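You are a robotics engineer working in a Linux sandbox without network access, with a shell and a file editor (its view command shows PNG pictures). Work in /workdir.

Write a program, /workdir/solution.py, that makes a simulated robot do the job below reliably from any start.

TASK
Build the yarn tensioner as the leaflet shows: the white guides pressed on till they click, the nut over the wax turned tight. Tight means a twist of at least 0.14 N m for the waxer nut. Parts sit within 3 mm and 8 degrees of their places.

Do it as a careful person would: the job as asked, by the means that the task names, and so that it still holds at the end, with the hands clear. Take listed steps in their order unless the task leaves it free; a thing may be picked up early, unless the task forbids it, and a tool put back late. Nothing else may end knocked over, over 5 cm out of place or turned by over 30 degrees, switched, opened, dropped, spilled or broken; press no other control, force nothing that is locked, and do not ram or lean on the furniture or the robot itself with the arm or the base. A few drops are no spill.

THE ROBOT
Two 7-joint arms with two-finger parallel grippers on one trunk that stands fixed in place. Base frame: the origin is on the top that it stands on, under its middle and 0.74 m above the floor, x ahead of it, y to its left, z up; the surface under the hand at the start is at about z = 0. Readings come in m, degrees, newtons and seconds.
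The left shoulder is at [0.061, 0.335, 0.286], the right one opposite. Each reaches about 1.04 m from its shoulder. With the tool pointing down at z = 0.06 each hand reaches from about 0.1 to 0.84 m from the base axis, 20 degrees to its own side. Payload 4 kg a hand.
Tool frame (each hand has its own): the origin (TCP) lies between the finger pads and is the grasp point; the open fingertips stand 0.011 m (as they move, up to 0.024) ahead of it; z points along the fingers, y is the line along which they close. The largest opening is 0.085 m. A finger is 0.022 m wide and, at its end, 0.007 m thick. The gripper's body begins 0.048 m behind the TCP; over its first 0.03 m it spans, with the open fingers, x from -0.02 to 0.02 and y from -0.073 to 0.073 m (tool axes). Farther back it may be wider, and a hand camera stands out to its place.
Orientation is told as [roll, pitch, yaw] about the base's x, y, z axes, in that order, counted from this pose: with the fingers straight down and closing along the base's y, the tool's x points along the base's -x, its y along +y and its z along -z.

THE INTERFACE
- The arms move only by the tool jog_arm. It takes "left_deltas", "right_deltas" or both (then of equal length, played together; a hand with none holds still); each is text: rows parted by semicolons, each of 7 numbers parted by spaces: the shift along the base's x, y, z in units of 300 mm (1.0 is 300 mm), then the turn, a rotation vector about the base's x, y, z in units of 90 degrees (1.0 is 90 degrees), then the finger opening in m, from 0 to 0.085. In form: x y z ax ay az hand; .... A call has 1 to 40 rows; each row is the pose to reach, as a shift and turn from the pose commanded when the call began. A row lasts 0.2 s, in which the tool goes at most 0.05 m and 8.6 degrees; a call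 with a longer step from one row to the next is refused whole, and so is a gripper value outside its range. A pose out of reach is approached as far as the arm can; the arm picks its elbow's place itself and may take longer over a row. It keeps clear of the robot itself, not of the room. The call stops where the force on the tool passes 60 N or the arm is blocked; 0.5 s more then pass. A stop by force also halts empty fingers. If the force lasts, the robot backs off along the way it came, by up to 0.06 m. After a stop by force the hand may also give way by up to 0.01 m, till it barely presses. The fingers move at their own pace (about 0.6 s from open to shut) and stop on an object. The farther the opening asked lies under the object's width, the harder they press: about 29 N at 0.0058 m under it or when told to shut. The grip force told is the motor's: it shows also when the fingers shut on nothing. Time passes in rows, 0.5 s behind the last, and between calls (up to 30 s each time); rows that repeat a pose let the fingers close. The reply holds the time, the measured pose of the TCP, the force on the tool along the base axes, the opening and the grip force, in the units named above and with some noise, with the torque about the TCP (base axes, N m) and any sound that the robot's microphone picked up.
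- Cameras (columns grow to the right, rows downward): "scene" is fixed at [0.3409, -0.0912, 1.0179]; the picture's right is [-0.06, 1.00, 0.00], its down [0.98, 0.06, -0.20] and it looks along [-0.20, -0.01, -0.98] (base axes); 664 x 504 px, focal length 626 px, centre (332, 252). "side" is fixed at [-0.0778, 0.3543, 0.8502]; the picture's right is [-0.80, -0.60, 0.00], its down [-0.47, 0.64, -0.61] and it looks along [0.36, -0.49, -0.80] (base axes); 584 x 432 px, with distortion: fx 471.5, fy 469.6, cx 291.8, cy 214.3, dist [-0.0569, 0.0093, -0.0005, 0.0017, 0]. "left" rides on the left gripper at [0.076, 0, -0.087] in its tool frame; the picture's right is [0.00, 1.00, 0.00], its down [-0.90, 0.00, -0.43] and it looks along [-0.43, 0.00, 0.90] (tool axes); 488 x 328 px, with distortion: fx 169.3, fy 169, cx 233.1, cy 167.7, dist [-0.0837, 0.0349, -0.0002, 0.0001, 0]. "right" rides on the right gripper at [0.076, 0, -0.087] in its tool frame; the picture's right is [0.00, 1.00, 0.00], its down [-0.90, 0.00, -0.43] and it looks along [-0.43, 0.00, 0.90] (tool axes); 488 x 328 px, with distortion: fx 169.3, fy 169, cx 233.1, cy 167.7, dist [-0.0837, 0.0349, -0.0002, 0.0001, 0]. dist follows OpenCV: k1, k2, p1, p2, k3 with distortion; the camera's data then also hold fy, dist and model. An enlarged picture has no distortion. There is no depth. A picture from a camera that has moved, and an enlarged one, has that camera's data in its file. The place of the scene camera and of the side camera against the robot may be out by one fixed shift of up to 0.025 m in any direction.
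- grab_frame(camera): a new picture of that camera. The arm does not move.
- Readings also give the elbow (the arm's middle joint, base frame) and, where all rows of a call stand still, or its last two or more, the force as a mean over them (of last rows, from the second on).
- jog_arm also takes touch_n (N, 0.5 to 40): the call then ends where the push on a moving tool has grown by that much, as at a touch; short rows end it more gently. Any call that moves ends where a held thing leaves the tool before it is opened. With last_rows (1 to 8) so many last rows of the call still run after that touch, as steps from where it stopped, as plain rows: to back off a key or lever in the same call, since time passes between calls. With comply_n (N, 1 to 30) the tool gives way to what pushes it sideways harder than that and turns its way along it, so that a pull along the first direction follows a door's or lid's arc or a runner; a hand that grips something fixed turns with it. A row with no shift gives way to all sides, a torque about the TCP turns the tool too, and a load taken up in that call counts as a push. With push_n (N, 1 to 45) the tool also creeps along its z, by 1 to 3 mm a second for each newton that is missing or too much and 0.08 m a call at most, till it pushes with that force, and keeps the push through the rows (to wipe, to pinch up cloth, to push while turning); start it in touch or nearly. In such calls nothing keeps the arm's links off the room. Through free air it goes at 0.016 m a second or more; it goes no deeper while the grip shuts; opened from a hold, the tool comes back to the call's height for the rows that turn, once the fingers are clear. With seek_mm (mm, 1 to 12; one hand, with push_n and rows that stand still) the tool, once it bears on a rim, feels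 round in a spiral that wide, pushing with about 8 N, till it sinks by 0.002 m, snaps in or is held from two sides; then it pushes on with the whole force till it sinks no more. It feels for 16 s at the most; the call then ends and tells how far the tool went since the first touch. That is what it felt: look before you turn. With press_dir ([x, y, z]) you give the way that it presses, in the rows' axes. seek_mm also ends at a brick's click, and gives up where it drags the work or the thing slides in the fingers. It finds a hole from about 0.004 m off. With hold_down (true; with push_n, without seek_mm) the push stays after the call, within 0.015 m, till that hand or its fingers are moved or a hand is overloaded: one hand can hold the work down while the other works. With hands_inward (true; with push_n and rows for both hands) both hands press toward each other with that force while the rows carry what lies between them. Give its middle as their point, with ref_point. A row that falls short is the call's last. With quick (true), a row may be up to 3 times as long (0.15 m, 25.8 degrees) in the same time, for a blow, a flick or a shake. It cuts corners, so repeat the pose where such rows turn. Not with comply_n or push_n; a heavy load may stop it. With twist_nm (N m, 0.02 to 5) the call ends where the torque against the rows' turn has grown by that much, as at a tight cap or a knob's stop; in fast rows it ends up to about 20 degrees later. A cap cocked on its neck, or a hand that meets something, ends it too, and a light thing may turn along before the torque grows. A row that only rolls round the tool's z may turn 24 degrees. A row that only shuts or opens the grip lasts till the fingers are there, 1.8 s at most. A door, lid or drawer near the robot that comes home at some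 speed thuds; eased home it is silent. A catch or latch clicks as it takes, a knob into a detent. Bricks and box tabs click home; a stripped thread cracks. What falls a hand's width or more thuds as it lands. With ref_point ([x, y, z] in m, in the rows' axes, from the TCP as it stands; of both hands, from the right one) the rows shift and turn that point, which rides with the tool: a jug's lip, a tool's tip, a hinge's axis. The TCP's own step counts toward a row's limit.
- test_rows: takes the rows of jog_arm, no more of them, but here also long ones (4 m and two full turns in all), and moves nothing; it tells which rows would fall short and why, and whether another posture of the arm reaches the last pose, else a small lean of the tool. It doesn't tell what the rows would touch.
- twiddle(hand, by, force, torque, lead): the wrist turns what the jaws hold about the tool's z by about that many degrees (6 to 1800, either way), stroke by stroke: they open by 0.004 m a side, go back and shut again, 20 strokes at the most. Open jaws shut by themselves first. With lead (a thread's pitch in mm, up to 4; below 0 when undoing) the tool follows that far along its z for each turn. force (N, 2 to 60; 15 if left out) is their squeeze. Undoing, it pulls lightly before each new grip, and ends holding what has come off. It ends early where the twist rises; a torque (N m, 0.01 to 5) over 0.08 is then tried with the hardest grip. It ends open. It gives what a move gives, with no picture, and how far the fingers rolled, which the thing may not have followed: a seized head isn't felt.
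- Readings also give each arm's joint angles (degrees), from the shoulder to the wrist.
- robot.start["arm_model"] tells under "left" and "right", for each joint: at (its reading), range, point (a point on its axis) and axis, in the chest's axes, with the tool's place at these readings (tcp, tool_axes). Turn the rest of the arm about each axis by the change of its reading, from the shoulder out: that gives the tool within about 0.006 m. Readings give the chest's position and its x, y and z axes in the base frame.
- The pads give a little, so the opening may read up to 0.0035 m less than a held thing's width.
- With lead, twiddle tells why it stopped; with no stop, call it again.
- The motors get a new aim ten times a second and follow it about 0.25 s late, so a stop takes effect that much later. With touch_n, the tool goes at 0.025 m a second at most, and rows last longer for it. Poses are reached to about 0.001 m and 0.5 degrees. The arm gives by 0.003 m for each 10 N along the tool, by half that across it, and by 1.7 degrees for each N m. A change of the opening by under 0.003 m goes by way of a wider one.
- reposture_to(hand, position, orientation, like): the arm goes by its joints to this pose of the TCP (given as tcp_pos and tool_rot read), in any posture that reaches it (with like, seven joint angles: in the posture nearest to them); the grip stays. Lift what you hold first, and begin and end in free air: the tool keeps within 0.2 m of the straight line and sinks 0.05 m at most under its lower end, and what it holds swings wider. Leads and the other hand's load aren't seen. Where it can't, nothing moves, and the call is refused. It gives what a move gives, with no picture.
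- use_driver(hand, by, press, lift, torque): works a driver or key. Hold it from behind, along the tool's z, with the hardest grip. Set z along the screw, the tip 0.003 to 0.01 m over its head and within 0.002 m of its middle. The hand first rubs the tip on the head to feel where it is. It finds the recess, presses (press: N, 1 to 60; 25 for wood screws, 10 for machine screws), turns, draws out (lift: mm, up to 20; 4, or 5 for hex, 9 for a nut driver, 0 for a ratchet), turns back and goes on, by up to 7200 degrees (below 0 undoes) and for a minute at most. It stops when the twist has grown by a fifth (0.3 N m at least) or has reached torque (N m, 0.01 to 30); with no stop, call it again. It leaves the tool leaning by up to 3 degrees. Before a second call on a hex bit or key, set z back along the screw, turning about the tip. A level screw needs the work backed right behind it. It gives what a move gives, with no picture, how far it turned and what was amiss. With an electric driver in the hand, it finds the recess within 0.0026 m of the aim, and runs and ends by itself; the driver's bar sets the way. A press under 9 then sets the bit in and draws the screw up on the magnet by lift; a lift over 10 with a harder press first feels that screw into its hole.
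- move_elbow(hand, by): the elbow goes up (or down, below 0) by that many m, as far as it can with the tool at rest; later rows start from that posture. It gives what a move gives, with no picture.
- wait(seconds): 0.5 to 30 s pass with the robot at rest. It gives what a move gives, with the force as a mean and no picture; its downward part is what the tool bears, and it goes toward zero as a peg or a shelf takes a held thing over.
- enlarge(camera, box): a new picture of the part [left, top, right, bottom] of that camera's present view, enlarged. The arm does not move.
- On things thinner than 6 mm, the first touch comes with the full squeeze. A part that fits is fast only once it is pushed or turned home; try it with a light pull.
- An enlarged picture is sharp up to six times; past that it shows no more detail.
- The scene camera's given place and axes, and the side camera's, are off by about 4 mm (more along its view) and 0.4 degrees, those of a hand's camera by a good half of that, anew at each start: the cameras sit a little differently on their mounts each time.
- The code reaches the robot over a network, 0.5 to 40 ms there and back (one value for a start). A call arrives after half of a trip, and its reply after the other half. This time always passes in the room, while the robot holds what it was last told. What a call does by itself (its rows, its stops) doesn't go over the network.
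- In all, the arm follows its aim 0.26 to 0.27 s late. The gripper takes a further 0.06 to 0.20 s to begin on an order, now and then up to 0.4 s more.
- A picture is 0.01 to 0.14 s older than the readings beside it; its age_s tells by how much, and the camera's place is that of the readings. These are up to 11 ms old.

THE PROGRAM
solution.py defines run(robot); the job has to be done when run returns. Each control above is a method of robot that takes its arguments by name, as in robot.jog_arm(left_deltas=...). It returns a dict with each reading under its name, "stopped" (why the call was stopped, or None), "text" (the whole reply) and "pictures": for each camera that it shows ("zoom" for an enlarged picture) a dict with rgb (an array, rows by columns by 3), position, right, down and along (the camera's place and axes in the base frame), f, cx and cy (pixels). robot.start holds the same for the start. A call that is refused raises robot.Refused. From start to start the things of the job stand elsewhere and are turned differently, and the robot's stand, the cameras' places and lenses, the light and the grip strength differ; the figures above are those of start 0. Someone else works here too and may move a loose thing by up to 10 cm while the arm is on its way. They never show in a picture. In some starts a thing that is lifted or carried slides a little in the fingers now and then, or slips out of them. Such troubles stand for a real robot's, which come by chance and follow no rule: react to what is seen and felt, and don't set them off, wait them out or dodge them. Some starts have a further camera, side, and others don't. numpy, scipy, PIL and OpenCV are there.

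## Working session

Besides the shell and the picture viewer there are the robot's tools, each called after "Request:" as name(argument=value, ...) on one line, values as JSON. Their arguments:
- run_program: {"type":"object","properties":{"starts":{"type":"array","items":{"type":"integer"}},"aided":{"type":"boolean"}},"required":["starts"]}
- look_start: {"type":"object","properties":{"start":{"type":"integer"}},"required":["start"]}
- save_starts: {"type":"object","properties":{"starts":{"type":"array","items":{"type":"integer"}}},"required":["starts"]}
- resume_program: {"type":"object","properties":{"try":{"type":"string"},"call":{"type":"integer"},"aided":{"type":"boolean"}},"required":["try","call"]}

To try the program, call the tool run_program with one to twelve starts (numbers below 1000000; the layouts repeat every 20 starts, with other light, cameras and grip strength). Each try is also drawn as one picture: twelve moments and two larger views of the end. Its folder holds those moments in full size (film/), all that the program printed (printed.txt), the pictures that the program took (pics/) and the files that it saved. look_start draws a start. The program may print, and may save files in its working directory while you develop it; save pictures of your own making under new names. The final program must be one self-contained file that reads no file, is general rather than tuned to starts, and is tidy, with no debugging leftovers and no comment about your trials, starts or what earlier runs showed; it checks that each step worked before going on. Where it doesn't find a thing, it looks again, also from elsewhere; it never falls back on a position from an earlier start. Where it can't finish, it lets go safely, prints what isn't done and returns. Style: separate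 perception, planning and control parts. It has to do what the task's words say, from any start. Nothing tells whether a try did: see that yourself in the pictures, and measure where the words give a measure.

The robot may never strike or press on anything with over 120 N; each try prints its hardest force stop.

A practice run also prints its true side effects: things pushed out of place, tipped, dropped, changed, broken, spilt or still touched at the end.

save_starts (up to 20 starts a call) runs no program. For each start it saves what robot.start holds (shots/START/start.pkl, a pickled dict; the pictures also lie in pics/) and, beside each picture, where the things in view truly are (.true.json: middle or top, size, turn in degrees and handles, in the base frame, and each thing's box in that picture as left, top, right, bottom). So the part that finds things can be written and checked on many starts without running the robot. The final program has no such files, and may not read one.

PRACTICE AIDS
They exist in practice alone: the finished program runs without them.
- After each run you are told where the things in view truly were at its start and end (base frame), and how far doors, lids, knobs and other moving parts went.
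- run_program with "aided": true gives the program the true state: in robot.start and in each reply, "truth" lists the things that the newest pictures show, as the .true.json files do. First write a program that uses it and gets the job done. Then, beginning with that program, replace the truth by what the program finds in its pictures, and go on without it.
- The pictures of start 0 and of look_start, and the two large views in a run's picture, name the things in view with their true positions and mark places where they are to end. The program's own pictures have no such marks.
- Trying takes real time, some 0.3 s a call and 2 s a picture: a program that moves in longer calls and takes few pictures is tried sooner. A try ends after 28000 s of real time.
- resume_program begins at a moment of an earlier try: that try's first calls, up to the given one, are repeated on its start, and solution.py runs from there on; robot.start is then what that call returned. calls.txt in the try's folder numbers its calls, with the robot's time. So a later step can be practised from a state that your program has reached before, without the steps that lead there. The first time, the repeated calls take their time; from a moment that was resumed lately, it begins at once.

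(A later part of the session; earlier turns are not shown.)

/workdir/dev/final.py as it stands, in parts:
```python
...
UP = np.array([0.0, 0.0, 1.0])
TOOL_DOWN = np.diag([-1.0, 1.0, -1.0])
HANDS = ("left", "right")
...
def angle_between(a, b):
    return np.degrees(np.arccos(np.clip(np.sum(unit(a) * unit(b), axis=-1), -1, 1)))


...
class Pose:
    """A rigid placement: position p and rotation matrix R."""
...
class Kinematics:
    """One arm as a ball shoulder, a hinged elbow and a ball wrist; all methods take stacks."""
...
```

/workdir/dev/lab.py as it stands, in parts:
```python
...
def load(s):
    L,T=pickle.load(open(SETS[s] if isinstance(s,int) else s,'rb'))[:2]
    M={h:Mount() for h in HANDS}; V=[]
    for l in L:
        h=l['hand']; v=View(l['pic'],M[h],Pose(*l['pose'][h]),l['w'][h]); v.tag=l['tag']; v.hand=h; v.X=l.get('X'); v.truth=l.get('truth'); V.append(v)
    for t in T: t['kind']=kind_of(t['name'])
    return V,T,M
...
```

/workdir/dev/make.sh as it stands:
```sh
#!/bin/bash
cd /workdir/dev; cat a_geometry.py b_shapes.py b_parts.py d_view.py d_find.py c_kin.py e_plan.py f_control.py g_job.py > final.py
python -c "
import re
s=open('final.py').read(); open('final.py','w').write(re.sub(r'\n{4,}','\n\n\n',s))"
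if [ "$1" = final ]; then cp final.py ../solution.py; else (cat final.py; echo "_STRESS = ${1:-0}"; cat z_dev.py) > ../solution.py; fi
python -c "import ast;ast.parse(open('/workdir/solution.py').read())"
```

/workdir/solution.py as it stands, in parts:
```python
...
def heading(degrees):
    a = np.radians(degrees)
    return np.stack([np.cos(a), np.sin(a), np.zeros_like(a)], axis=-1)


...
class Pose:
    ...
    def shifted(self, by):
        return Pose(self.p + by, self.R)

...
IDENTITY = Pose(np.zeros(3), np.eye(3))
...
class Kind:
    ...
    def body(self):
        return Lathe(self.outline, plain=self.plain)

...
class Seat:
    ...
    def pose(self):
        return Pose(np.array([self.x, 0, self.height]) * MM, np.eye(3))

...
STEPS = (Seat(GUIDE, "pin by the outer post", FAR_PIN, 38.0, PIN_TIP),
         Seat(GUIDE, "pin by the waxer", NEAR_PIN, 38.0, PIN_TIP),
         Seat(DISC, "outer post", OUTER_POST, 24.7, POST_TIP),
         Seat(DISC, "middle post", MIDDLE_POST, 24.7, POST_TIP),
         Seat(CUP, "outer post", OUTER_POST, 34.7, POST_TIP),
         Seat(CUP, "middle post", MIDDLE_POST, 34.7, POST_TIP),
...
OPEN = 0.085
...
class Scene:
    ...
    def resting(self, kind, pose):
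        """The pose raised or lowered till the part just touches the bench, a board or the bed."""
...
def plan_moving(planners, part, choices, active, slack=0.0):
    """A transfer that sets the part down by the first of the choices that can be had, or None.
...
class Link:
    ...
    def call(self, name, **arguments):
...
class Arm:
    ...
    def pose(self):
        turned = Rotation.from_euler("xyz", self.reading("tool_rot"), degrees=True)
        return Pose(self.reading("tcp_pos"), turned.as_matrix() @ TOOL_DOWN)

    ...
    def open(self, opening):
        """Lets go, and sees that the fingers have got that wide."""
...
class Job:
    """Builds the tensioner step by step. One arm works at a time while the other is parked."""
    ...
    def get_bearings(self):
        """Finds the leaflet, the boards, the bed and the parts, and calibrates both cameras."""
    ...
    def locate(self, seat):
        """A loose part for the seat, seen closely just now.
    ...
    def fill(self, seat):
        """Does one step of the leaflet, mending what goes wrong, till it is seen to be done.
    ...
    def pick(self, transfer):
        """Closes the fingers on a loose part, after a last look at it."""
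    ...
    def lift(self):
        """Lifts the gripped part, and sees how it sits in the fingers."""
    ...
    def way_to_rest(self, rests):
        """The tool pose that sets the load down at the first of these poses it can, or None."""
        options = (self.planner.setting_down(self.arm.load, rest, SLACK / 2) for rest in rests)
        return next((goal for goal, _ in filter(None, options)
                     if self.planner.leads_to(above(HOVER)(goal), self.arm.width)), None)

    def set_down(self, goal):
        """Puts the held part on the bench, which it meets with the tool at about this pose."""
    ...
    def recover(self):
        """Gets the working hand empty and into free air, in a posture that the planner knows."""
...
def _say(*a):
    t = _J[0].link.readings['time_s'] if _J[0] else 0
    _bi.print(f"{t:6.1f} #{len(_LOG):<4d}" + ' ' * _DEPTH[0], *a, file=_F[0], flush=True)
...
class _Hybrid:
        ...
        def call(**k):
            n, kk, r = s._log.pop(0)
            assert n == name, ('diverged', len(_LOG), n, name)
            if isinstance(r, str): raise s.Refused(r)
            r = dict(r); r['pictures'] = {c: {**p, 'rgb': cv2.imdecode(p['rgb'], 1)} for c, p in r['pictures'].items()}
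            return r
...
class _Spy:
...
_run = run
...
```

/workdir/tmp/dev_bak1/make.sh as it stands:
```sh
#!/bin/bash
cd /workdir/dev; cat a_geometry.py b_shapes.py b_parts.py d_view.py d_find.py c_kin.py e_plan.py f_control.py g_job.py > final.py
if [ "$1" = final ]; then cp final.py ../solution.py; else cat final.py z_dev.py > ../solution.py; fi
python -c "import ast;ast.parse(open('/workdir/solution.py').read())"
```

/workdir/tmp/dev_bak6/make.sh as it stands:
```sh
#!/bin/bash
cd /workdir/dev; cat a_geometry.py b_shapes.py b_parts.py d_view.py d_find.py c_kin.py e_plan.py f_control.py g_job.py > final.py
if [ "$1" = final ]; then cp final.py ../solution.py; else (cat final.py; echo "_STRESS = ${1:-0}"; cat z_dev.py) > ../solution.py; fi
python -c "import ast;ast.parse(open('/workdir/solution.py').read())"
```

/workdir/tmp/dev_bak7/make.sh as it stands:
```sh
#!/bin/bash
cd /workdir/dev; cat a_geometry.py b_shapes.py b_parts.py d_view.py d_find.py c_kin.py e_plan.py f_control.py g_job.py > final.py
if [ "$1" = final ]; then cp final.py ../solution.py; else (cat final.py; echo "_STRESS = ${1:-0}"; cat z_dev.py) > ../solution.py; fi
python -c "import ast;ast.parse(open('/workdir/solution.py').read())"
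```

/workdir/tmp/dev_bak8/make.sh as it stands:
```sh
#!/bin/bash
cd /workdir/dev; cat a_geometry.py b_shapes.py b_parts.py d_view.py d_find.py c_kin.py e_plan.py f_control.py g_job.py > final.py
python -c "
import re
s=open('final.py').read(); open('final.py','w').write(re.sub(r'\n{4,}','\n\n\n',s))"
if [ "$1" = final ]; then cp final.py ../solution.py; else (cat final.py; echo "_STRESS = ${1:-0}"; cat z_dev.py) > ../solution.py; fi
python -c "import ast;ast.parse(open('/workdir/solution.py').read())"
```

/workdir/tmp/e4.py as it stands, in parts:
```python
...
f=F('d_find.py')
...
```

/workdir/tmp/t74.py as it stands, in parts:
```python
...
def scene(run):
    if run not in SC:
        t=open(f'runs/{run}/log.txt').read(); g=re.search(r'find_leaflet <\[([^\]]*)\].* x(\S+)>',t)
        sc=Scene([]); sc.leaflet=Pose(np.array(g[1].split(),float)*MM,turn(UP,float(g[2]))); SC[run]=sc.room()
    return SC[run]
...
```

Request:
run_program(starts=[315])

```text
start 315: the program ran to its end; ended at 901 s after 520 calls; force stops 0; side effects: none; picture: runs/023_start315/film.png
truly, at the start (base frame, m): tensioner bed middle [0.209, 0.069, 0.032], turned 174.0 degrees; steel tension disc middle [0.175, 0.301, 0.005], turned 141.0 degrees; brass tension cup middle [0.306, 0.271, 0.005], turned 83.0 degrees; red tension weight middle [0.467, 0.082, 0.008], turned -6.0 degrees; steel tension disc middle [0.466, 0.442, 0.013], turned 173.0 degrees; brass tension cup middle [0.34, 0.167, 0.005], turned 127.0 degrees; blue tension weight middle [0.274, 0.158, 0.012], turned 30.0 degrees; wax roll middle [0.433, -0.144, 0.018], turned -120.0 degrees; wax cover middle [0.419, -0.252, 0.005], turned -58.0 degrees; porcelain yarn guide middle [0.307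, -0.254, 0.018], turned 92.0 degrees; porcelain yarn guide middle [0.566, -0.088, 0.018], turned 164.0 degrees; waxer nut middle [0.459, -0.001, 0.011], turned -64.0 degrees; tensioner leaflet middle [0.628, 0.168, 0.133], turned -91.0 degrees; waxer parts board middle [0.365, -0.1, 0.005], turned -90.0 degrees; disc board middle [0.344, 0.48, 0.005], turned -104.0 degrees
truly, at the end (base frame, m): tensioner bed middle [0.209, 0.069, 0.032], turned 174.0 degrees; steel tension disc middle [0.271, 0.063, 0.025], turned 121.0 degrees; brass tension cup middle [0.206, 0.07, 0.035], turned -102.0 degrees; red tension weight middle [0.27, 0.063, 0.04], turned -86.0 degrees; steel tension disc middle [0.206, 0.07, 0.025], turned -117.0 degrees; brass tension cup middle [0.271, 0.063, 0.035], turned 31.0 degrees; blue tension weight middle [0.206, 0.069, 0.044], turned -77.0 degrees; wax roll middle [0.142, 0.075, 0.036], turned -96.0 degrees; wax cover middle [0.142, 0.076, 0.05], turned -77.0 degrees; porcelain yarn guide middle [0.087, 0.081, 0.038], turned 132.0 degrees; porcelain yarn guide middle [0.329, 0.057, 0.038], turned 129.0 degrees; waxer nut middle [0.142, 0.076, 0.063], turned 117.0 degrees
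built 11 real 1058 cpu 78
```

```bash
cd /workdir; grep -n "fill\|look_closely\|plan_\|fit_again\|search" runs/023_start315/log.txt | cut -c1-230 | sed -n 1,60p; ls runs | tail -5
```

```text
27: 100.7 #76   > fill  the porcelain guide on the pin by the outer post
28: 100.7 #76    > look_closely  [567.4 -87.3  19. ] 0.4200
29: 143.5 #85    = look_closely porcelain guide<[567.6 -88.3  20.9] z[-0.  0.  1.] x0.0>c0.60 
30: 143.5 #85    = plan_fitting T(left p0 g<[ 0.   0.  16.9] z[ 0.  0. -1.] x-105.0> o34 goal<[330.6  56.8  53.3] z[ 0. -0. -1.] x-140.5> c0.9) 
32: 146.2 #87     = fit_again <[567.2 -89.8  19.3] z[-0. -0.  1.] x0.0> 
50: 174.4 #110  > fill  the porcelain guide on the pin by the waxer
51: 174.4 #110   > look_closely  [ 307.2 -252.9   17.6] 0.4200
52: 190.8 #117   = look_closely porcelain guide<[ 306.7 -253.6   15.8] z[-0.  0.  1.] x0.0>c0.71 
53: 190.8 #117   = plan_fitting T(right p12 g<[ 4.8 -1.3 16.2] z[-0.2   0.05 -0.98] x-15.0> o34 goal<[94.2 81.8 52.3] z[-0.2  -0.04 -0.98] x9.4> c2.0) 
55: 195.1 #119    = fit_again <[ 306.7 -253.8   16.5] z[-0. -0.  1.] x0.0> 
73: 226.2 #142  > fill  the steel disc on the outer post
74: 226.2 #142   > look_closely  [176.7 300.    2.7] 0.4200
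75: 239.7 #150   = look_closely steel disc<[174.7 302.3   3.4] z[ 0. -0.  1.] x0.0>c0.55 
76: 239.7 #150   = plan_fitting T(right p0 g<[ 0.   0.  18.9] z[ 0.  0. -1.] x-15.0> o56 goal<[270.5  63.3  42.5] z[ 0.  0. -1.] x-5.3> c3.3) 
78: 242.1 #152    = fit_again <[174.8 301.3   3. ] z[-0.  0.  1.] x0.0> 
95: 269.8 #173  > fill  the steel disc on the middle post
96: 269.8 #173   > look_closely  [467.9 441.9  11.4] 0.4200
97: 292.3 #185   = look_closely steel disc<[467.3 442.1  11.8] z[ 0.41 -0.13  0.9 ] x86.8>c0.59 
98: 292.3 #185   = plan_fitting T(left p0 g<[ 0.   0.  19.6] z[ 0.  0. -1.] x59.0> o56 goal<[205.6  69.4  43.3] z[ 0. -0. -1.] x-140.5> c3.5) 
100: 297.9 #188    = fit_again <[466.3 442.2  11.4] z[ 0.42 -0.13  0.9 ] x86.8> 
117: 335.9 #212  > fill  the brass cup on the outer post
118: 335.9 #212   > look_closely  [342.1 166.1  -1.4] 0.4200
119: 342.4 #216   = look_closely brass cup<[341.4 166.6   2.4] z[ 0. -0.  1.] x0.0>c0.68 
120: 342.4 #216   = plan_fitting T(left p0 g<[ 0.   0.  18.9] z[ 0.  0. -1.] x-45.0> o56 goal<[272.2  62.8  53.1] z[ 0. -0. -1.] x-140.5> c2.0) 
122: 346.1 #218    = fit_again <[341.7 166.6   2.7] z[ 0. -0.  1.] x0.0> 
139: 374.2 #239  > fill  the brass cup on the middle post
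140: 374.2 #239   > look_closely  [307.9 270.6   3.3] 0.4200
141: 384.8 #244   = look_closely brass cup<[307.8 270.6   2.5] z[0. 0. 1.] x-0.0>c0.73 
142: 384.8 #244   = plan_fitting T(left p0 g<[ 0.   0.  18.9] z[ 0.  0. -1.] x45.0> o56 goal<[207.6  69.1  52.5] z[ 0. -0. -1.] x-140.6> c2.7) 
144: 388.8 #247    = fit_again <[307.5 270.8   2.7] z[0. 0. 1.] x-0.0> 
161: 421.6 #271  > fill  the red weight on the outer post
162: 421.6 #271   > look_closely  [468.8  81.1   6.9] 0.4200
163: 429.0 #275   = look_closely red weight<[468.8  81.3   5.8] z[ 0. -0.  1.] x0.0>c0.68 
164: 429.0 #275   = plan_fitting T(left p0 g<[ 0.   0.  22.2] z[ 0.  0. -1.] x-60.0> o38 goal<[272.3  62.9  63.1] z[-0. -0. -1.] x-140.5> c2.2) 
166: 433.1 #277    = fit_again <[468.6  81.3   5.7] z[0. 0. 1.] x-0.0> 
183: 461.1 #298  > fill  the blue weight on the middle post
184: 461.1 #298   > look_closely  [276.2 156.8  13.5] 0.4200
185: 467.6 #302   = look_closely blue weight<[275.5 157.3   9.3] z[-0.  0.  1.] x0.0>c0.66 
186: 467.6 #302   = plan_fitting T(left p0 g<[ 0.   0.  18.3] z[ 0.  0. -1.] x-30.0> o38 goal<[207.5  69.   62.8] z[ 0.  0. -1.] x-140.5> c1.7) 
188: 470.4 #304    = fit_again <[275.1 157.2   9.1] z[-0.01  0.01  1.  ] x0.0> 
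205: 499.2 #325  > fill  the wax roll on the square post
206: 499.2 #325   > look_closely  [ 433.6 -143.9   16.5] 0.4200
207: 508.9 #331   = look_closely wax roll<[ 435.4 -144.2   18.3] z[-0.  0.  1.] x59.6>c0.60 
208: 508.9 #331   = plan_fitting T(right p0 g<[ 0.  0. 15.] z[ 0.  0. -1.] x-60.0> o54 goal<[143.8  75.1  49.9] z[ 0.  0. -1.] x114.5> c1.2) 
210: 524.9 #339    = fit_again <[ 433.4 -143.9   16.8] z[-0.  0.  1.] x59.6> 
227: 556.0 #360  > fill  the wax cover on the square post
228: 556.0 #360   > look_closely  [ 419.7 -251.8    3.3] 0.4200
229: 566.4 #367   = look_closely wax cover<[ 418.9 -252.1    2.6] z[-0.  0.  1.] x0.0>c0.68 
230: 566.4 #367   = plan_fitting T(right p0 g<[ 0.   0.  19.3] z[ 0.  0. -1.] x-0.0> o50 goal<[142.   75.4  68. ] z[-0.    0.01 -1.  ] x174.6> c2.2) 
232: 569.6 #369    = fit_again <[ 418.9 -251.8    2.7] z[-0.  0.  1.] x0.0> 
249: 597.8 #390  > fill  the waxer nut on the waxer's stud
250: 597.8 #390   > look_closely  [460.9  -1.5  10.3] 0.4200
251: 615.8 #400   = look_closely waxer nut<[459.5  -1.2   9.5] z[-0.02  0.7   0.71] x-88.4>c0.64 
252: 615.8 #400   = plan_fitting T(right p0 g<[ 0.  0. 22.] z[ 0.  0. -1.] x180.0> o42 goal<[142.   75.2  82.6] z[-0.    0.01 -1.  ] x174.6> c4.0) (4s)
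254: 628.2 #403    = fit_again <[459.1  -2.3   9.7] z[-0.02  0.7   0.72] x-88.4> 
021_start316
021_start317
021_start318
021_start319
023_start315
```

```bash
cd /workdir && cat > tmp/foot_test.py <<'E'

class _Again:
    def __init__(s, robot):
        s._r = robot; s.Refused = robot.Refused; s.start = _pk.load(open('/workdir/shots/315/start.pkl', 'rb'))
    def __getattr__(s, name): return getattr(s._r, name)
def _bb(self):
    self.link.call('wait', seconds=0.5)
    for arm in self.arms.values():
        arm.aim = arm.pose; arm.open(OPEN)
    self.scene.built = list(STEPS[:2])
    self.get_bearings()
    self.fill(STEPS[2])
    L, R = (f.p for f in self.scene.feet)
    for i, centre, r, way in ((4, np.zeros(3), .05, -50), (6, L, .046, 10), (8, R, .046, 40), (9, R, .046, -10)):
        seat = STEPS[i]
        try:
            part = self.locate(seat); old = part.pose.p
            rests = [self.scene.resting(seat.kind, IDENTITY.shifted(centre + heading(way) * (r + seat.kind.body.radius + g))) for g in (.003, .005, .008, .012, .018)]
            tr = plan_moving(self.planners, part, [([q], bool) for q in rests], self.arm.hand)
            if tr:
                self.pick(tr); self.lift(); self.set_down(self.way_to_rest([tr.goal @ tr.load.pose]) or tr.goal)
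                at = self.scene.loose.pop().pose.p
                print('put', seat.kind.name, at, 'gap', round(1e3 * (np.linalg.norm((at - centre)[:2]) - r - seat.kind.body.radius), 1))
                self.lost_at = at + heading(way) * .06
        except Mishap as e:
            print('placing:', e); self.recover()
        try: self.fill(seat)
        except Mishap as e: print('FAILED', e)
Job.build = _bb
def run(robot):
    _F[0] = open('log.txt', 'w'); robot = _Again(robot)
    try: _run(_Spy(robot))
    except Exception: _say(_tb.format_exc()); _bi.print(_tb.format_exc()[-300:])
    finally: _pk.dump((robot.start, _LOG), open('calls.pkl', 'wb'))
E
dev/make.sh && cat tmp/foot_test.py >> solution.py && sed -n 150,160p runs/021_start315/calls.txt; python - <<'E'
import json,glob
for n in ('187','189','191'):
    j=json.load(open(f'/workdir/runs/021_start315/pics/{n}_zoom.json')); print(j['position'])
E
```

```text
150 243.8 s enlarge
151 245.0 s jog_arm
152 246.3 s jog_arm
153 248.8 s jog_arm
154 249.8 s jog_arm
155 250.7 s jog_arm
156 253.2 s jog_arm
157 257.1 s jog_arm
158 259.4 s jog_arm
159 262.4 s jog_arm
160 262.4 s enlarge
[0.3201, 0.299, 0.2984]
[0.2002, 0.1597, 0.2989]
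[0.2475, 0.4258, 0.2969]
```

Request:
resume_program(try="021_start315", call=157)

```text
start 315: the program ran to its end; ended at 1133 s after 464 calls; force stops 0; side effects: none; picture: runs/024_start315/film.png
truly, at the start (base frame, m): tensioner bed middle [0.209, 0.069, 0.032], turned 174.0 degrees; steel tension disc middle [0.175, 0.301, 0.005], turned 141.0 degrees; brass tension cup middle [0.306, 0.271, 0.005], turned 83.0 degrees; red tension weight middle [0.467, 0.082, 0.008], turned -6.0 degrees; steel tension disc middle [0.466, 0.442, 0.013], turned 173.0 degrees; brass tension cup middle [0.34, 0.167, 0.005], turned 127.0 degrees; blue tension weight middle [0.274, 0.158, 0.012], turned 30.0 degrees; wax roll middle [0.433, -0.144, 0.018], turned -120.0 degrees; wax cover middle [0.419, -0.252, 0.005], turned -58.0 degrees; porcelain yarn guide middle [0.307, -0.254, 0.018], turned 92.0 degrees; porcelain yarn guide middle [0.566, -0.088, 0.018], turned 164.0 degrees; waxer nut middle [0.459, -0.001, 0.011], turned -64.0 degrees; tensioner leaflet middle [0.628, 0.168, 0.133], turned -91.0 degrees; waxer parts board middle [0.365, -0.1, 0.005], turned -90.0 degrees; disc board middle [0.344, 0.48, 0.005], turned -104.0 degrees
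truly, at the end (base frame, m): tensioner bed middle [0.209, 0.069, 0.032], turned 174.0 degrees; steel tension disc middle [0.2, 0.226, 0.005], turned 150.0 degrees; brass tension cup middle [0.306, 0.271, 0.005], turned 83.0 degrees; red tension weight middle [0.467, 0.082, 0.008], turned -6.0 degrees; steel tension disc middle [0.466, 0.442, 0.013], turned 173.0 degrees; brass tension cup middle [0.34, 0.167, 0.005], turned 127.0 degrees; blue tension weight middle [0.274, 0.158, 0.012], turned 30.0 degrees; wax roll middle [0.433, -0.144, 0.018], turned -120.0 degrees; wax cover middle [0.419, -0.252, 0.005], turned -58.0 degrees; porcelain yarn guide middle [0.087, 0.081, 0.038], turned 101.0 degrees; porcelain yarn guide middle [0.329, 0.057, 0.038], turned 129.0 degrees; waxer nut middle [0.459, -0.001, 0.011], turned -64.0 degrees
Trouble with the steel disc on the outer post: the left arm did not get where it was sent.
Trouble with the steel disc on the outer post: the right arm did not get where it was sent.
Trouble with the steel disc on the outer post: the right arm did not get where it was sent.
Trouble with the steel disc on the outer post: the right arm did not get where it was sent.
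Trouble with the steel disc on the outer post: the right arm did not get where it was sent.
Trouble with the steel disc on the outer post: the right arm did not get where it was sent.
Trouble with the steel disc on the outer post: the right arm did not get where it was sent.
Trouble with the steel disc on the outer post: the right arm did not get where it was sent.
Trouble with the steel disc on the outer post: the right arm did not get where it was sent.
Trouble with the steel disc on the outer post: the right arm did not get where it was sent.
Trouble with the steel disc on the outer post: the right arm did not get where it was sent.
Trouble with the steel disc on the outer post: the left arm did not get where it was sent.
Giving up: the steel disc on the outer post did not go on in 12 tries.
Not done: the steel disc on the outer post.
Not done: the steel disc on the middle post.
Not done: the brass cup on the outer post.
Not done: the brass cup on the middle post.
Not done: the red weight on the outer post.
Not done: the blue weight on the middle post.
Not done: the wax roll on the square post.
Not done: the wax cover on the square post.
Not done: the waxer nut on the waxer's stud.
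```

```bash
cd /workdir; grep -n "" runs/024_start315/log.txt | cut -c1-330 | sed -n '20,110p'; echo ...; tail -32 runs/024_start315/log.txt | cut -c1-330
```

```text
20:              steel disc<[467.3 442.4  12. ] z[ 0.4  -0.08  0.91] x88.2>c0.58 
21:              waxer nut<[460.3  -1.2   9.1] z[0.02 0.7  0.71] x-91.8>c0.57 
22:              brass cup<[341.8 166.5  -1.3] z[ 0.  0. -1.] x-0.0>c0.54 
23:   doubt ['[279.4 593.   19.5]', '[231.5  99.3  27.2]', '[487.8 515.4  21.5]', '[-39.3 -68.   15.7]']
24: 345.1 #74   > fill  the steel disc on the outer post
25: 345.1 #74    > look_closely  [122.7 305.7   2.6] 0.4200
26: 395.3 #86    = look_closely steel disc<[121.5 307.6   2.6] z[-0. -0.  1.] x-0.0>c0.61 
27: 395.3 #86    = plan_fitting T(left p45 g<[ 7.8 -2.1 20.1] z[-0.68  0.18 -0.71] x-15.0> o56 goal<[269.3  55.   43.8] z[ 0.25  0.66 -0.71] x-110.2> c6.5) 
28: 395.3 #86    > pick  T(left p45 g<[ 7.8 -2.1 20.1] z[-0.68  0.18 -0.71] x-15.0> o56 goal<[269.3  55.   43.8] z[ 0.25  0.66 -0.71] x-110.2> c6.5)
29: 406.7 #90     = fit_again <[121.1 306.1   3.6] z[-0.  0.  1.] x-0.0> 
30: 409.2 #93        . jog_arm {'touch_n': 4} [128.2 303.8  23.7] F [0.2, -0.7, -0.2] M [0.02, 0.0, -0.02] R [0.2, -45.0, 164.7]  w 0.0562 0.0   
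31: 413.4 #94    > lift 
32: 413.4 #95        . jog_arm {'touch_n': 8} [128.7 303.6  33.3] F [-0.3, 0.7, -0.8] M [0.06, -0.01, -0.02] R [0.2, -45.0, 164.7]  w 0.0397 23.7   arm can: row 3 (row 3: the arm would meet the robot's body; short by 0.003 m and 0.0 degrees)
33:right_tcp_pos: [0.2603, -0.3312, 0.4397]
34:right_tool_rot: [-0.2, -0.1, 179.9]
35:right_ft_force: [0.2, 0.4, -0
36: 414.5 #95     ! lift the left arm did not get where it was sent
37: 414.5 #95    > recover 
38: 414.5 #96        . jog_arm {'touch_n': 1.8} [128.7 303.5  33.9] F [0.0, -0.3, -0.5] M [0.0, -0.01, 0.03] R [0.2, -45.0, 164.7]  w 0.0397 23.2   arm can: row 8 (row 8: the arm would meet the robot's body; short by 0.003 m and 0.0 degrees)
39:right_tcp_pos: [0.2603, -0.3312, 0.4397]
40:right_tool_rot: [-0.2, -0.1, 179.9]
41:right_ft_force: [0.4, 0.2, -0
42: 416.7 #96     ! is_held_down the left arm did not get where it was sent
43: 417.6 #98        . jog_arm {} [128.7 303.5  34.9] F [-0.5, -0.4, 0.8] M [-0.01, 0.01, 0.01] R [0.2, -45.0, 164.7]  w 0.0487 0.1   arm can: row 1 (row 1: the arm would meet the robot's body; short by 0.013 m and 0.0 degrees)
44:right_tcp_pos: [0.2603, -0.3312, 0.4397]
45:right_tool_rot: [-0.2, -0.1, 179.9]
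46:right_ft_force: [0.1, 0.2, -0
47: 418.3 #98    > search  [128.7 303.5  33.9]
48: 424.8 #102       posture left (np.float64(0.033305429928162336), np.float64(46.20000000000004)) [ 21.7   5.9 -46.2 130.7   8.4  60.2   6.5] [[ 65.26   3.09   0.   131.68   4.37  59.82  12.04]]
49: 429.0 #105    = find_parts  (7s)
50: 429.0 #105      loose 
51:              wax roll<[ 433.5 -144.2   16.8] z[0. 0. 1.] x-0.0>c0.74 
52:              wax cover<[ 419.5 -251.7    4.1] z[ 0.07 -0.08  0.99] x89.5>c0.64 
53:              brass cup<[307.4 271.1   3.2] z[ 0. -0.  1.] x0.0>c0.64 
54:              red weight<[467.9  81.9   4.6] z[-0.  0.  1.] x0.0>c0.63 
55:              blue weight<[275.9 157.1  13.1] z[-0.  0.  1.] x0.0>c0.63 
56:              steel disc<[467.3 442.4  12. ] z[ 0.4  -0.08  0.91] x88.2>c0.58 
57:              waxer nut<[460.3  -1.2   9.1] z[0.02 0.7  0.71] x-91.8>c0.57 
58:              brass cup<[341.8 166.5  -1.3] z[ 0.  0. -1.] x-0.0>c0.54 
59:              steel disc<[124.2 305.    3.8] z[0. 0. 1.] x-0.0>c0.67 
60:   doubt ['[186.3   2.5  20.1]', '[86.7 52.5 34. ]', '[267.6  35.4  25.4]', '[302.4 112.8  15.9]']
61: 429.0 #105   > look_closely  [124.2 305.    3.8] 0.4200
62: 456.9 #117   = look_closely steel disc<[121.7 307.2   2.4] z[ 0. -0.  1.] x-0.0>c0.66 
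63: 456.9 #117   = plan_fitting T(right p45 g<[ 7.8 -2.1 20.1] z[-0.68  0.18 -0.71] x-15.0> o56 goal<[270.8  70.5  43.8] z[ 0.12 -0.7  -0.71] x99.4> c9.6) 
64: 456.9 #117   > pick  T(right p45 g<[ 7.8 -2.1 20.1] z[-0.68  0.18 -0.71] x-15.0> o56 goal<[270.8  70.5  43.8] z[ 0.12 -0.7  -0.71] x99.4> c9.6)
65: 462.0 #119    = fit_again <[120.8 305.6   3. ] z[-0. -0.  1.] x-0.0> 
66: 464.5 #122       . jog_arm {'touch_n': 4} [128.  303.8  23.4] F [0.4, -0.1, 0.3] M [0.0, 0.0, -0.01] R [0.0, -44.9, 165.1]  w 0.0565 0.0   
67: 468.7 #123   > lift 
68: 468.7 #124       . jog_arm {'touch_n': 8} [129.2 303.1  34.7] F [0.1, 0.5, -0.6] M [-0.04, 0.04, 0.02] R [-0.1, -44.9, 165.1]  w 0.0397 23.2   
69: 469.8 #125       . jog_arm {} [129.1 303.   34.2] F [0.2, 0.5, -0.2] M [0.01, 0.03, 0.02] R [0.0, -44.9, 165.1]  w 0.0397 23.2   arm can: row 1 (row 1: the arm would meet the robot's body; short by 0.013 m and 0.0 degrees)
70:right joints allow a turn about the tool's z of: [10.0, 0.0]
71:chest position: [-0.0001, -0.0001, 0.2857]
72:ch
73: 470.6 #125    ! lift the right arm did not get where it was sent
74: 470.6 #125   > recover 
75: 470.6 #126       . jog_arm {'touch_n': 1.8} [129.1 303.1  34.3] F [-0.6, 0.1, 0.3] M [-0.01, 0.0, 0.01] R [0.0, -44.9, 165.1]  w 0.0397 23.6   arm can: row 7 (row 7: the arm would meet the robot's body; short by 0.004 m and 0.0 degrees)
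76:right joints allow a turn about the tool's z of: [10.0, 0.0]
77:chest position: [-0.0001, -0.0001, 0.2857]
78:ch
79: 472.5 #126    ! is_held_down the right arm did not get where it was sent
80: 473.6 #128       . jog_arm {} [129.1 303.3  35.2] F [0.2, -0.2, 0.3] M [-0.01, 0.0, -0.02] R [-0.1, -44.9, 165.1]  w 0.0489 0.0   arm can: row 1 (row 1: the arm would meet the robot's body; short by 0.012 m and 0.0 degrees)
81:right joints allow a turn about the tool's z of: [10.0, 0.0]
82:chest position: [-0.0001, -0.0001, 0.2857]
83:ch
84: 474.4 #128   > search  [129.1 303.1  34.3]
85: 491.9 #139    = find_parts  (7s)
86: 491.9 #139      loose 
87:              wax roll<[ 433.5 -144.2   16.8] z[0. 0. 1.] x-0.0>c0.74 
88:              wax cover<[ 419.5 -251.7    4.1] z[ 0.07 -0.08  0.99] x89.5>c0.64 
89:              brass cup<[307.4 271.1   3.2] z[ 0. -0.  1.] x0.0>c0.64 
90:              red weight<[467.9  81.9   4.6] z[-0.  0.  1.] x0.0>c0.63 
91:              blue weight<[275.9 157.1  13.1] z[-0.  0.  1.] x0.0>c0.63 
92:              steel disc<[467.3 442.4  12. ] z[ 0.4  -0.08  0.91] x88.2>c0.58 
93:              waxer nut<[460.3  -1.2   9.1] z[0.02 0.7  0.71] x-91.8>c0.57 
94:              brass cup<[341.8 166.5  -1.3] z[ 0.  0. -1.] x-0.0>c0.54 
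95:              steel disc<[123.  305.    3.8] z[ 0. -0.  1.] x0.0>c0.67 
96:   doubt ['[-52.6 103.2  22. ]', '[377.4 366.   17.1]', '[255.2 112.4  34.7]', '[149.3  48.   32.5]']
97: 491.9 #139   > look_closely  [123.  305.    3.8] 0.4200
98: 514.3 #148   = look_closely steel disc<[121.9 306.8   2.6] z[ 0. -0.  1.] x-0.0>c0.63 
99: 514.3 #148   = plan_fitting T(right p60 g<[11.3 -3.  17.2] z[-0.84  0.22 -0.5 ] x165.0> o56 goal<[274.1  51.   42.8] z[-0.14  0.85 -0.5 ] x99.8> c13.8) 
100: 514.3 #148   > pick  T(right p60 g<[11.3 -3.  17.2] z[-0.84  0.22 -0.5 ] x165.0> o56 goal<[274.1  51.   42.8] z[-0.14  0.85 -0.5 ] x99.8> c13.8)
101: 529.6 #153    = fit_again <[120.5 305.5   3.5] z[-0. -0.  1.] x-0.0> 
102: 532.2 #156       . jog_arm {'touch_n': 4} [131.8 302.3  20.9] F [-1.2, 0.1, 0.0] M [0.02, 0.0, 0.01] R [0.4, 59.7, -14.4]  w 0.0565 0.1   
103: 536.4 #157   > lift 
104: 536.4 #158       . jog_arm {'touch_n': 8} [131.7 302.2  30.4] F [0.0, 0.1, -0.9] M [-0.03, -0.01, 0.02] R [0.5, 59.7, -14.4]  w 0.0393 23.1   
105: 537.5 #159       . jog_arm {} [131.5 302.   30.5] F [0.2, -0.2, -0.1] M [-0.02, -0.02, 0.0] R [0.4, 59.7, -14.5]  w 0.0393 23.1   arm can: row 1 (row 1: the arm would meet the robot's body; short by 0.013 m and 0.0 degrees)
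106:right joints allow a turn about the tool's z of: [10.0, 0.0]
107:chest position: [-0.0001, -0.0001, 0.2857]
108:ch
109: 538.4 #159    ! lift the right arm did not get where it was sent
110: 538.4 #159   > recover 
...
              brass cup<[307.4 271.1   3.2] z[ 0. -0.  1.] x0.0>c0.64 
              red weight<[467.9  81.9   4.6] z[-0.  0.  1.] x0.0>c0.63 
              blue weight<[275.9 157.1  13.1] z[-0.  0.  1.] x0.0>c0.63 
              steel disc<[467.3 442.4  12. ] z[ 0.4  -0.08  0.91] x88.2>c0.58 
              waxer nut<[460.3  -1.2   9.1] z[0.02 0.7  0.71] x-91.8>c0.57 
              brass cup<[341.8 166.5  -1.3] z[ 0.  0. -1.] x-0.0>c0.54 
              steel disc<[125.2 304.5   3.9] z[ 0. -0.  1.] x0.0>c0.69 
   doubt ['[359.2 369.5  17.4]', '[263.5 581.2  20.1]', '[142.8  37.4  20.5]', '[-25.8 538.8  16.7]']
1064.1 #432   > look_closely  [125.2 304.5   3.9] 0.4200
1087.7 #441   = look_closely steel disc<[124.2 304.5   5.9] z[-0.  0.  1.] x0.0>c0.63 
1087.7 #441   = plan_fitting T(left p45 g<[ 7.  -4.  20.1] z[-0.61  0.35 -0.71] x-30.0> o56 goal<[269.3  55.   43.8] z[ 0.25  0.66 -0.71] x-110.2> c28.5) 
1087.7 #441   > pick  T(left p45 g<[ 7.  -4.  20.1] z[-0.61  0.35 -0.71] x-30.0> o56 goal<[269.3  55.   43.8] z[ 0.25  0.66 -0.71] x-110.2> c28.5)
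1101.4 #446    = fit_again <[125.5 304.4   4.1] z[-0.  0.  1.] x0.0> 
1103.7 #449       . jog_arm {'touch_n': 4} [132.4 300.4  23.9] F [0.2, -0.4, -0.6] M [-0.01, -0.03, 0.01] R [-0.1, -44.8, 150.2]  w 0.0562 0.1   
1107.9 #450   > lift 
1107.9 #451       . jog_arm {'touch_n': 8} [132.5 300.3  36.4] F [0.1, -0.5, -0.5] M [-0.02, 0.0, 0.03] R [-0.1, -44.8, 150.1]  w 0.04 24.0   
1109.0 #452       . jog_arm {} [132.2 300.1  40.5] F [-0.3, -0.3, -0.3] M [-0.02, 0.0, 0.01] R [-0.1, -44.7, 150.1]  w 0.04 23.5   arm can: row 1 (row 1: the arm would meet the robot's body; short by 0.008 m and 0.0 degrees)
right_tcp_pos: [0.2591, -0.3305, 0.4403]
right_tool_rot: [-0.2, -0.1, 179.9]
right_ft_force: [0.0, 0.0, -0
1109.8 #452    ! lift the left arm did not get where it was sent
1109.8 #452   > recover 
1109.8 #453       . jog_arm {'touch_n': 1.8} [132.3 299.5  45.5] F [-0.7, 0.3, -0.6] M [-0.01, -0.03, 0.0] R [-0.1, -44.8, 150.1]  w 0.04 23.2   
1112.3 #453    = is_held_down False 
1112.3 #453    > put_aside 
1112.3 #454        . jog_arm {} [132.2 299.5  45.4] F [0.3, 0.5, -1.2] M [0.02, 0.01, 0.02] R [-0.1, -44.8, 150.1]  w 0.04 23.4   arm can: row 1 (row 1: the arm would meet the robot's body; short by 0.014 m and 0.0 degrees)
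right_tcp_pos: [0.2591, -0.3305, 0.4403]
right_tool_rot: [-0.2, 0.0, 179.9]
right_ft_force: [0.2, -0.9, 0.
1113.0 #454     > set_down  <[207.  220.9  26.6] z[-0.61  0.35 -0.71] x-30.0>
1117.7 #458         . jog_arm {'touch_n': 2.5} [207.8 221.4  23.6] F [0.5, -0.2, 0.5] M [0.02, 0.04, -0.01] R [-0.3, -45.1, 150.3]  w 0.04 23.7 stopped in row 18 (left hand): the force on the tool changed by as much as was asked; the commanded pose now l  
1127.0 #462   ! fill the steel disc on the outer post did not go on in 12 tries
```

```bash
cd /workdir && cat > tmp/t93.py <<'E'
import sys; sys.argv=['x']; __name__='x'
exec(open('tmp/t19.py').read())
rows=[];okrows=[]
for f in ['runs/024_start315/calls.pkl']:
    st,L=pickle.load(open(f,'rb'))
    feet=[Kinematics(st['arm_model'][h],st['chest position']).shoulder*[1,1,0] for h in HANDS]
    for i,(n,k,r) in enumerate(L):
        if n!='jog_arm' or isinstance(r,str): continue
        h=next(h for h in HANDS if h+'_deltas' in k)
        P=Pose(np.array(r[h+'_tcp_pos']),Rotation.from_euler('xyz',r[h+'_tool_rot'],degrees=True).as_matrix()@TOOL_DOWN)
        ft=min(feet,key=lambda q:np.linalg.norm(q-P.p)); P=P.shifted(-ft)
        hit="meet the robot" in r['text']
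        if np.hypot(*P.p[:2])<.1 or hit:
            (rows if hit else okrows).append(P)
            print(i,h[0],'HIT' if hit else '   ',round(np.hypot(*P.p[:2])*1e3,1),round(P.p[2]*1e3,1),round(angle_between(P.axis,-UP)),round(angle_between(P.axis*[1,1,0],-P.p*[1,1,0])),r[h+'_gripper_width'])
pickle.dump(([(p.p,p.R) for p in rows],[(p.p,p.R) for p in okrows]),open('tmp/keep.pkl','wb'))
E
python tmp/t93.py | awk '{printf "%s | ", $0} NR%4==0{print ""}'
```

```text
88 l     91.7 73.3 45 3 0.0852 | 90 l     91.7 73.3 45 3 0.0562 | 91 l     85.1 52.6 45 5 0.0562 | 92 l     73.1 23.7 45 6 0.0562 | 
93 l     73.2 23.7 45 6 0.0397 | 94 l HIT 73.7 33.3 45 6 0.0397 | 95 l HIT 73.7 33.9 45 6 0.0397 | 96 l     73.7 33.9 45 6 0.0487 | 
97 l HIT 73.7 34.9 45 6 0.0487 | 98 l     73.7 34.8 45 6 0.0851 | 117 r     94.5 74.8 45 3 0.0852 | 119 r     94.4 74.7 45 3 0.0565 | 
120 r     84.2 52.2 45 5 0.0565 | 121 r     72.9 23.4 45 6 0.0565 | 122 r     74.1 23.9 45 6 0.0397 | 123 r     74.3 34.7 45 6 0.0397 | 
124 r HIT 74.2 34.2 45 6 0.0397 | 125 r HIT 74.2 34.3 45 6 0.0397 | 126 r     74.2 34.3 45 6 0.0489 | 127 r HIT 74.1 35.2 45 6 0.0489 | 
128 r     74.1 35.2 45 6 0.0852 | 154 r     92.0 47.3 60 5 0.0565 | 155 r     77.0 20.9 60 6 0.0565 | 156 r     77.0 20.9 60 6 0.0393 | 
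157 r     77.0 30.4 60 6 0.0393 | 158 r HIT 76.8 30.5 60 6 0.0393 | 159 r HIT 77.1 31.0 60 6 0.0393 | 160 r     77.1 31.0 60 6 0.0483 | 
161 r HIT 77.1 30.9 60 6 0.0483 | 162 r     77.1 30.9 60 6 0.0852 | 188 r     91.3 46.5 60 6 0.0566 | 189 r     77.5 20.1 60 7 0.0566 | 
190 r     77.4 21.2 60 8 0.0401 | 191 r     76.7 32.4 60 7 0.0401 | 192 r HIT 76.8 32.5 60 7 0.0401 | 193 r HIT 76.8 32.5 60 7 0.0401 | 
194 r     76.8 32.5 60 7 0.0492 | 195 r HIT 76.7 123.7 60 7 0.0492 | 196 r     76.4 123.8 60 7 0.0852 | 214 r     96.4 72.8 45 3 0.0852 | 
216 r     96.4 72.8 45 3 0.056 | 217 r     86.7 51.8 45 6 0.056 | 218 r     75.6 23.8 45 6 0.056 | 219 r     74.9 23.8 45 6 0.0388 | 
220 r     74.5 33.4 45 6 0.0388 | 221 r HIT 74.6 34.0 45 6 0.0388 | 222 r HIT 74.6 34.0 45 6 0.0388 | 223 r     74.7 34.0 45 6 0.048 | 
224 r HIT 74.6 34.9 45 6 0.048 | 225 r     74.6 34.9 45 6 0.085 | 249 r     89.8 46.8 60 5 0.0561 | 250 r     76.1 20.7 60 6 0.0561 | 
251 r     76.2 20.9 60 5 0.0382 | 252 r     76.2 30.5 60 5 0.0382 | 253 r HIT 76.2 30.3 60 5 0.0382 | 254 r HIT 76.2 30.3 60 5 0.0382 | 
255 r     76.1 31.0 60 5 0.047 | 256 r HIT 76.1 30.9 60 5 0.047 | 257 r     76.1 30.9 60 5 0.085 | 282 r     93.4 46.2 60 6 0.0561 | 
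283 r     77.1 20.3 60 7 0.0561 | 284 r     77.1 20.7 60 7 0.04 | 285 r     77.5 32.8 60 8 0.04 | 286 r HIT 77.5 32.4 60 8 0.04 | 
287 r HIT 77.4 33.3 60 7 0.04 | 288 r     77.5 33.3 60 7 0.0492 | 289 r HIT 76.7 77.6 60 7 0.0492 | 290 r     76.7 77.4 60 7 0.0854 | 
308 r     95.0 73.1 45 6 0.0854 | 310 r     95.0 73.0 45 6 0.0562 | 311 r     84.7 51.2 45 6 0.0565 | 312 r     73.1 22.8 45 8 0.0564 | 
313 r     73.4 23.7 45 8 0.04 | 314 r     73.7 34.5 45 8 0.04 | 315 r HIT 73.7 35.5 45 9 0.04 | 316 r HIT 74.0 36.4 45 8 0.04 | 
317 r     74.0 36.4 45 8 0.0492 | 318 r HIT 74.2 37.4 45 8 0.0492 | 319 r     74.3 37.4 45 8 0.0853 | 346 r     91.6 46.4 60 5 0.0562 | 
347 r     76.6 20.9 60 5 0.0562 | 348 r     76.8 21.3 60 5 0.0388 | 349 r     77.3 30.8 60 6 0.0388 | 350 r HIT 77.3 30.5 60 6 0.0388 | 
351 r HIT 77.3 30.6 60 6 0.0388 | 352 r     77.3 30.6 60 6 0.0478 | 353 r HIT 77.3 30.5 60 6 0.0478 | 354 r     77.4 31.9 60 6 0.0852 | 
377 r     96.8 73.5 45 3 0.0852 | 379 r     96.8 73.5 45 3 0.0559 | 380 r     86.4 50.3 45 5 0.0559 | 381 r     73.9 23.3 45 5 0.0559 | 
382 r     74.5 23.8 45 5 0.0384 | 383 r     74.3 33.9 45 6 0.0384 | 384 r HIT 74.3 33.8 45 6 0.0384 | 385 r HIT 74.3 33.8 45 6 0.0384 | 
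386 r     74.2 34.3 45 6 0.0472 | 387 r HIT 74.2 34.3 45 6 0.0472 | 388 r     74.2 34.3 45 6 0.0852 | 414 r     92.9 44.5 60 5 0.0563 | 
415 r     79.7 21.9 60 7 0.0563 | 416 r     79.9 21.9 60 7 0.04 | 417 r     79.6 33.2 60 7 0.04 | 418 r HIT 79.4 34.4 60 7 0.04 | 
419 r HIT 79.5 37.2 60 7 0.04 | 420 r     79.5 37.1 60 7 0.0492 | 421 r     79.5 129.1 60 7 0.0492 | 422 r     79.6 129.0 60 7 0.0852 | 
444 l     97.4 77.2 45 7 0.0851 | 446 l     97.5 77.2 45 7 0.0562 | 447 l     88.7 51.9 45 7 0.0562 | 448 l     78.3 23.9 45 8 0.0562 | 
449 l     78.3 24.0 45 8 0.04 | 450 l     78.4 36.4 45 8 0.04 | 451 l HIT 78.2 40.5 45 8 0.04 | 452 l     78.5 45.5 45 7 0.04 | 
453 l HIT 78.4 45.4 45 7 0.04 | 
```

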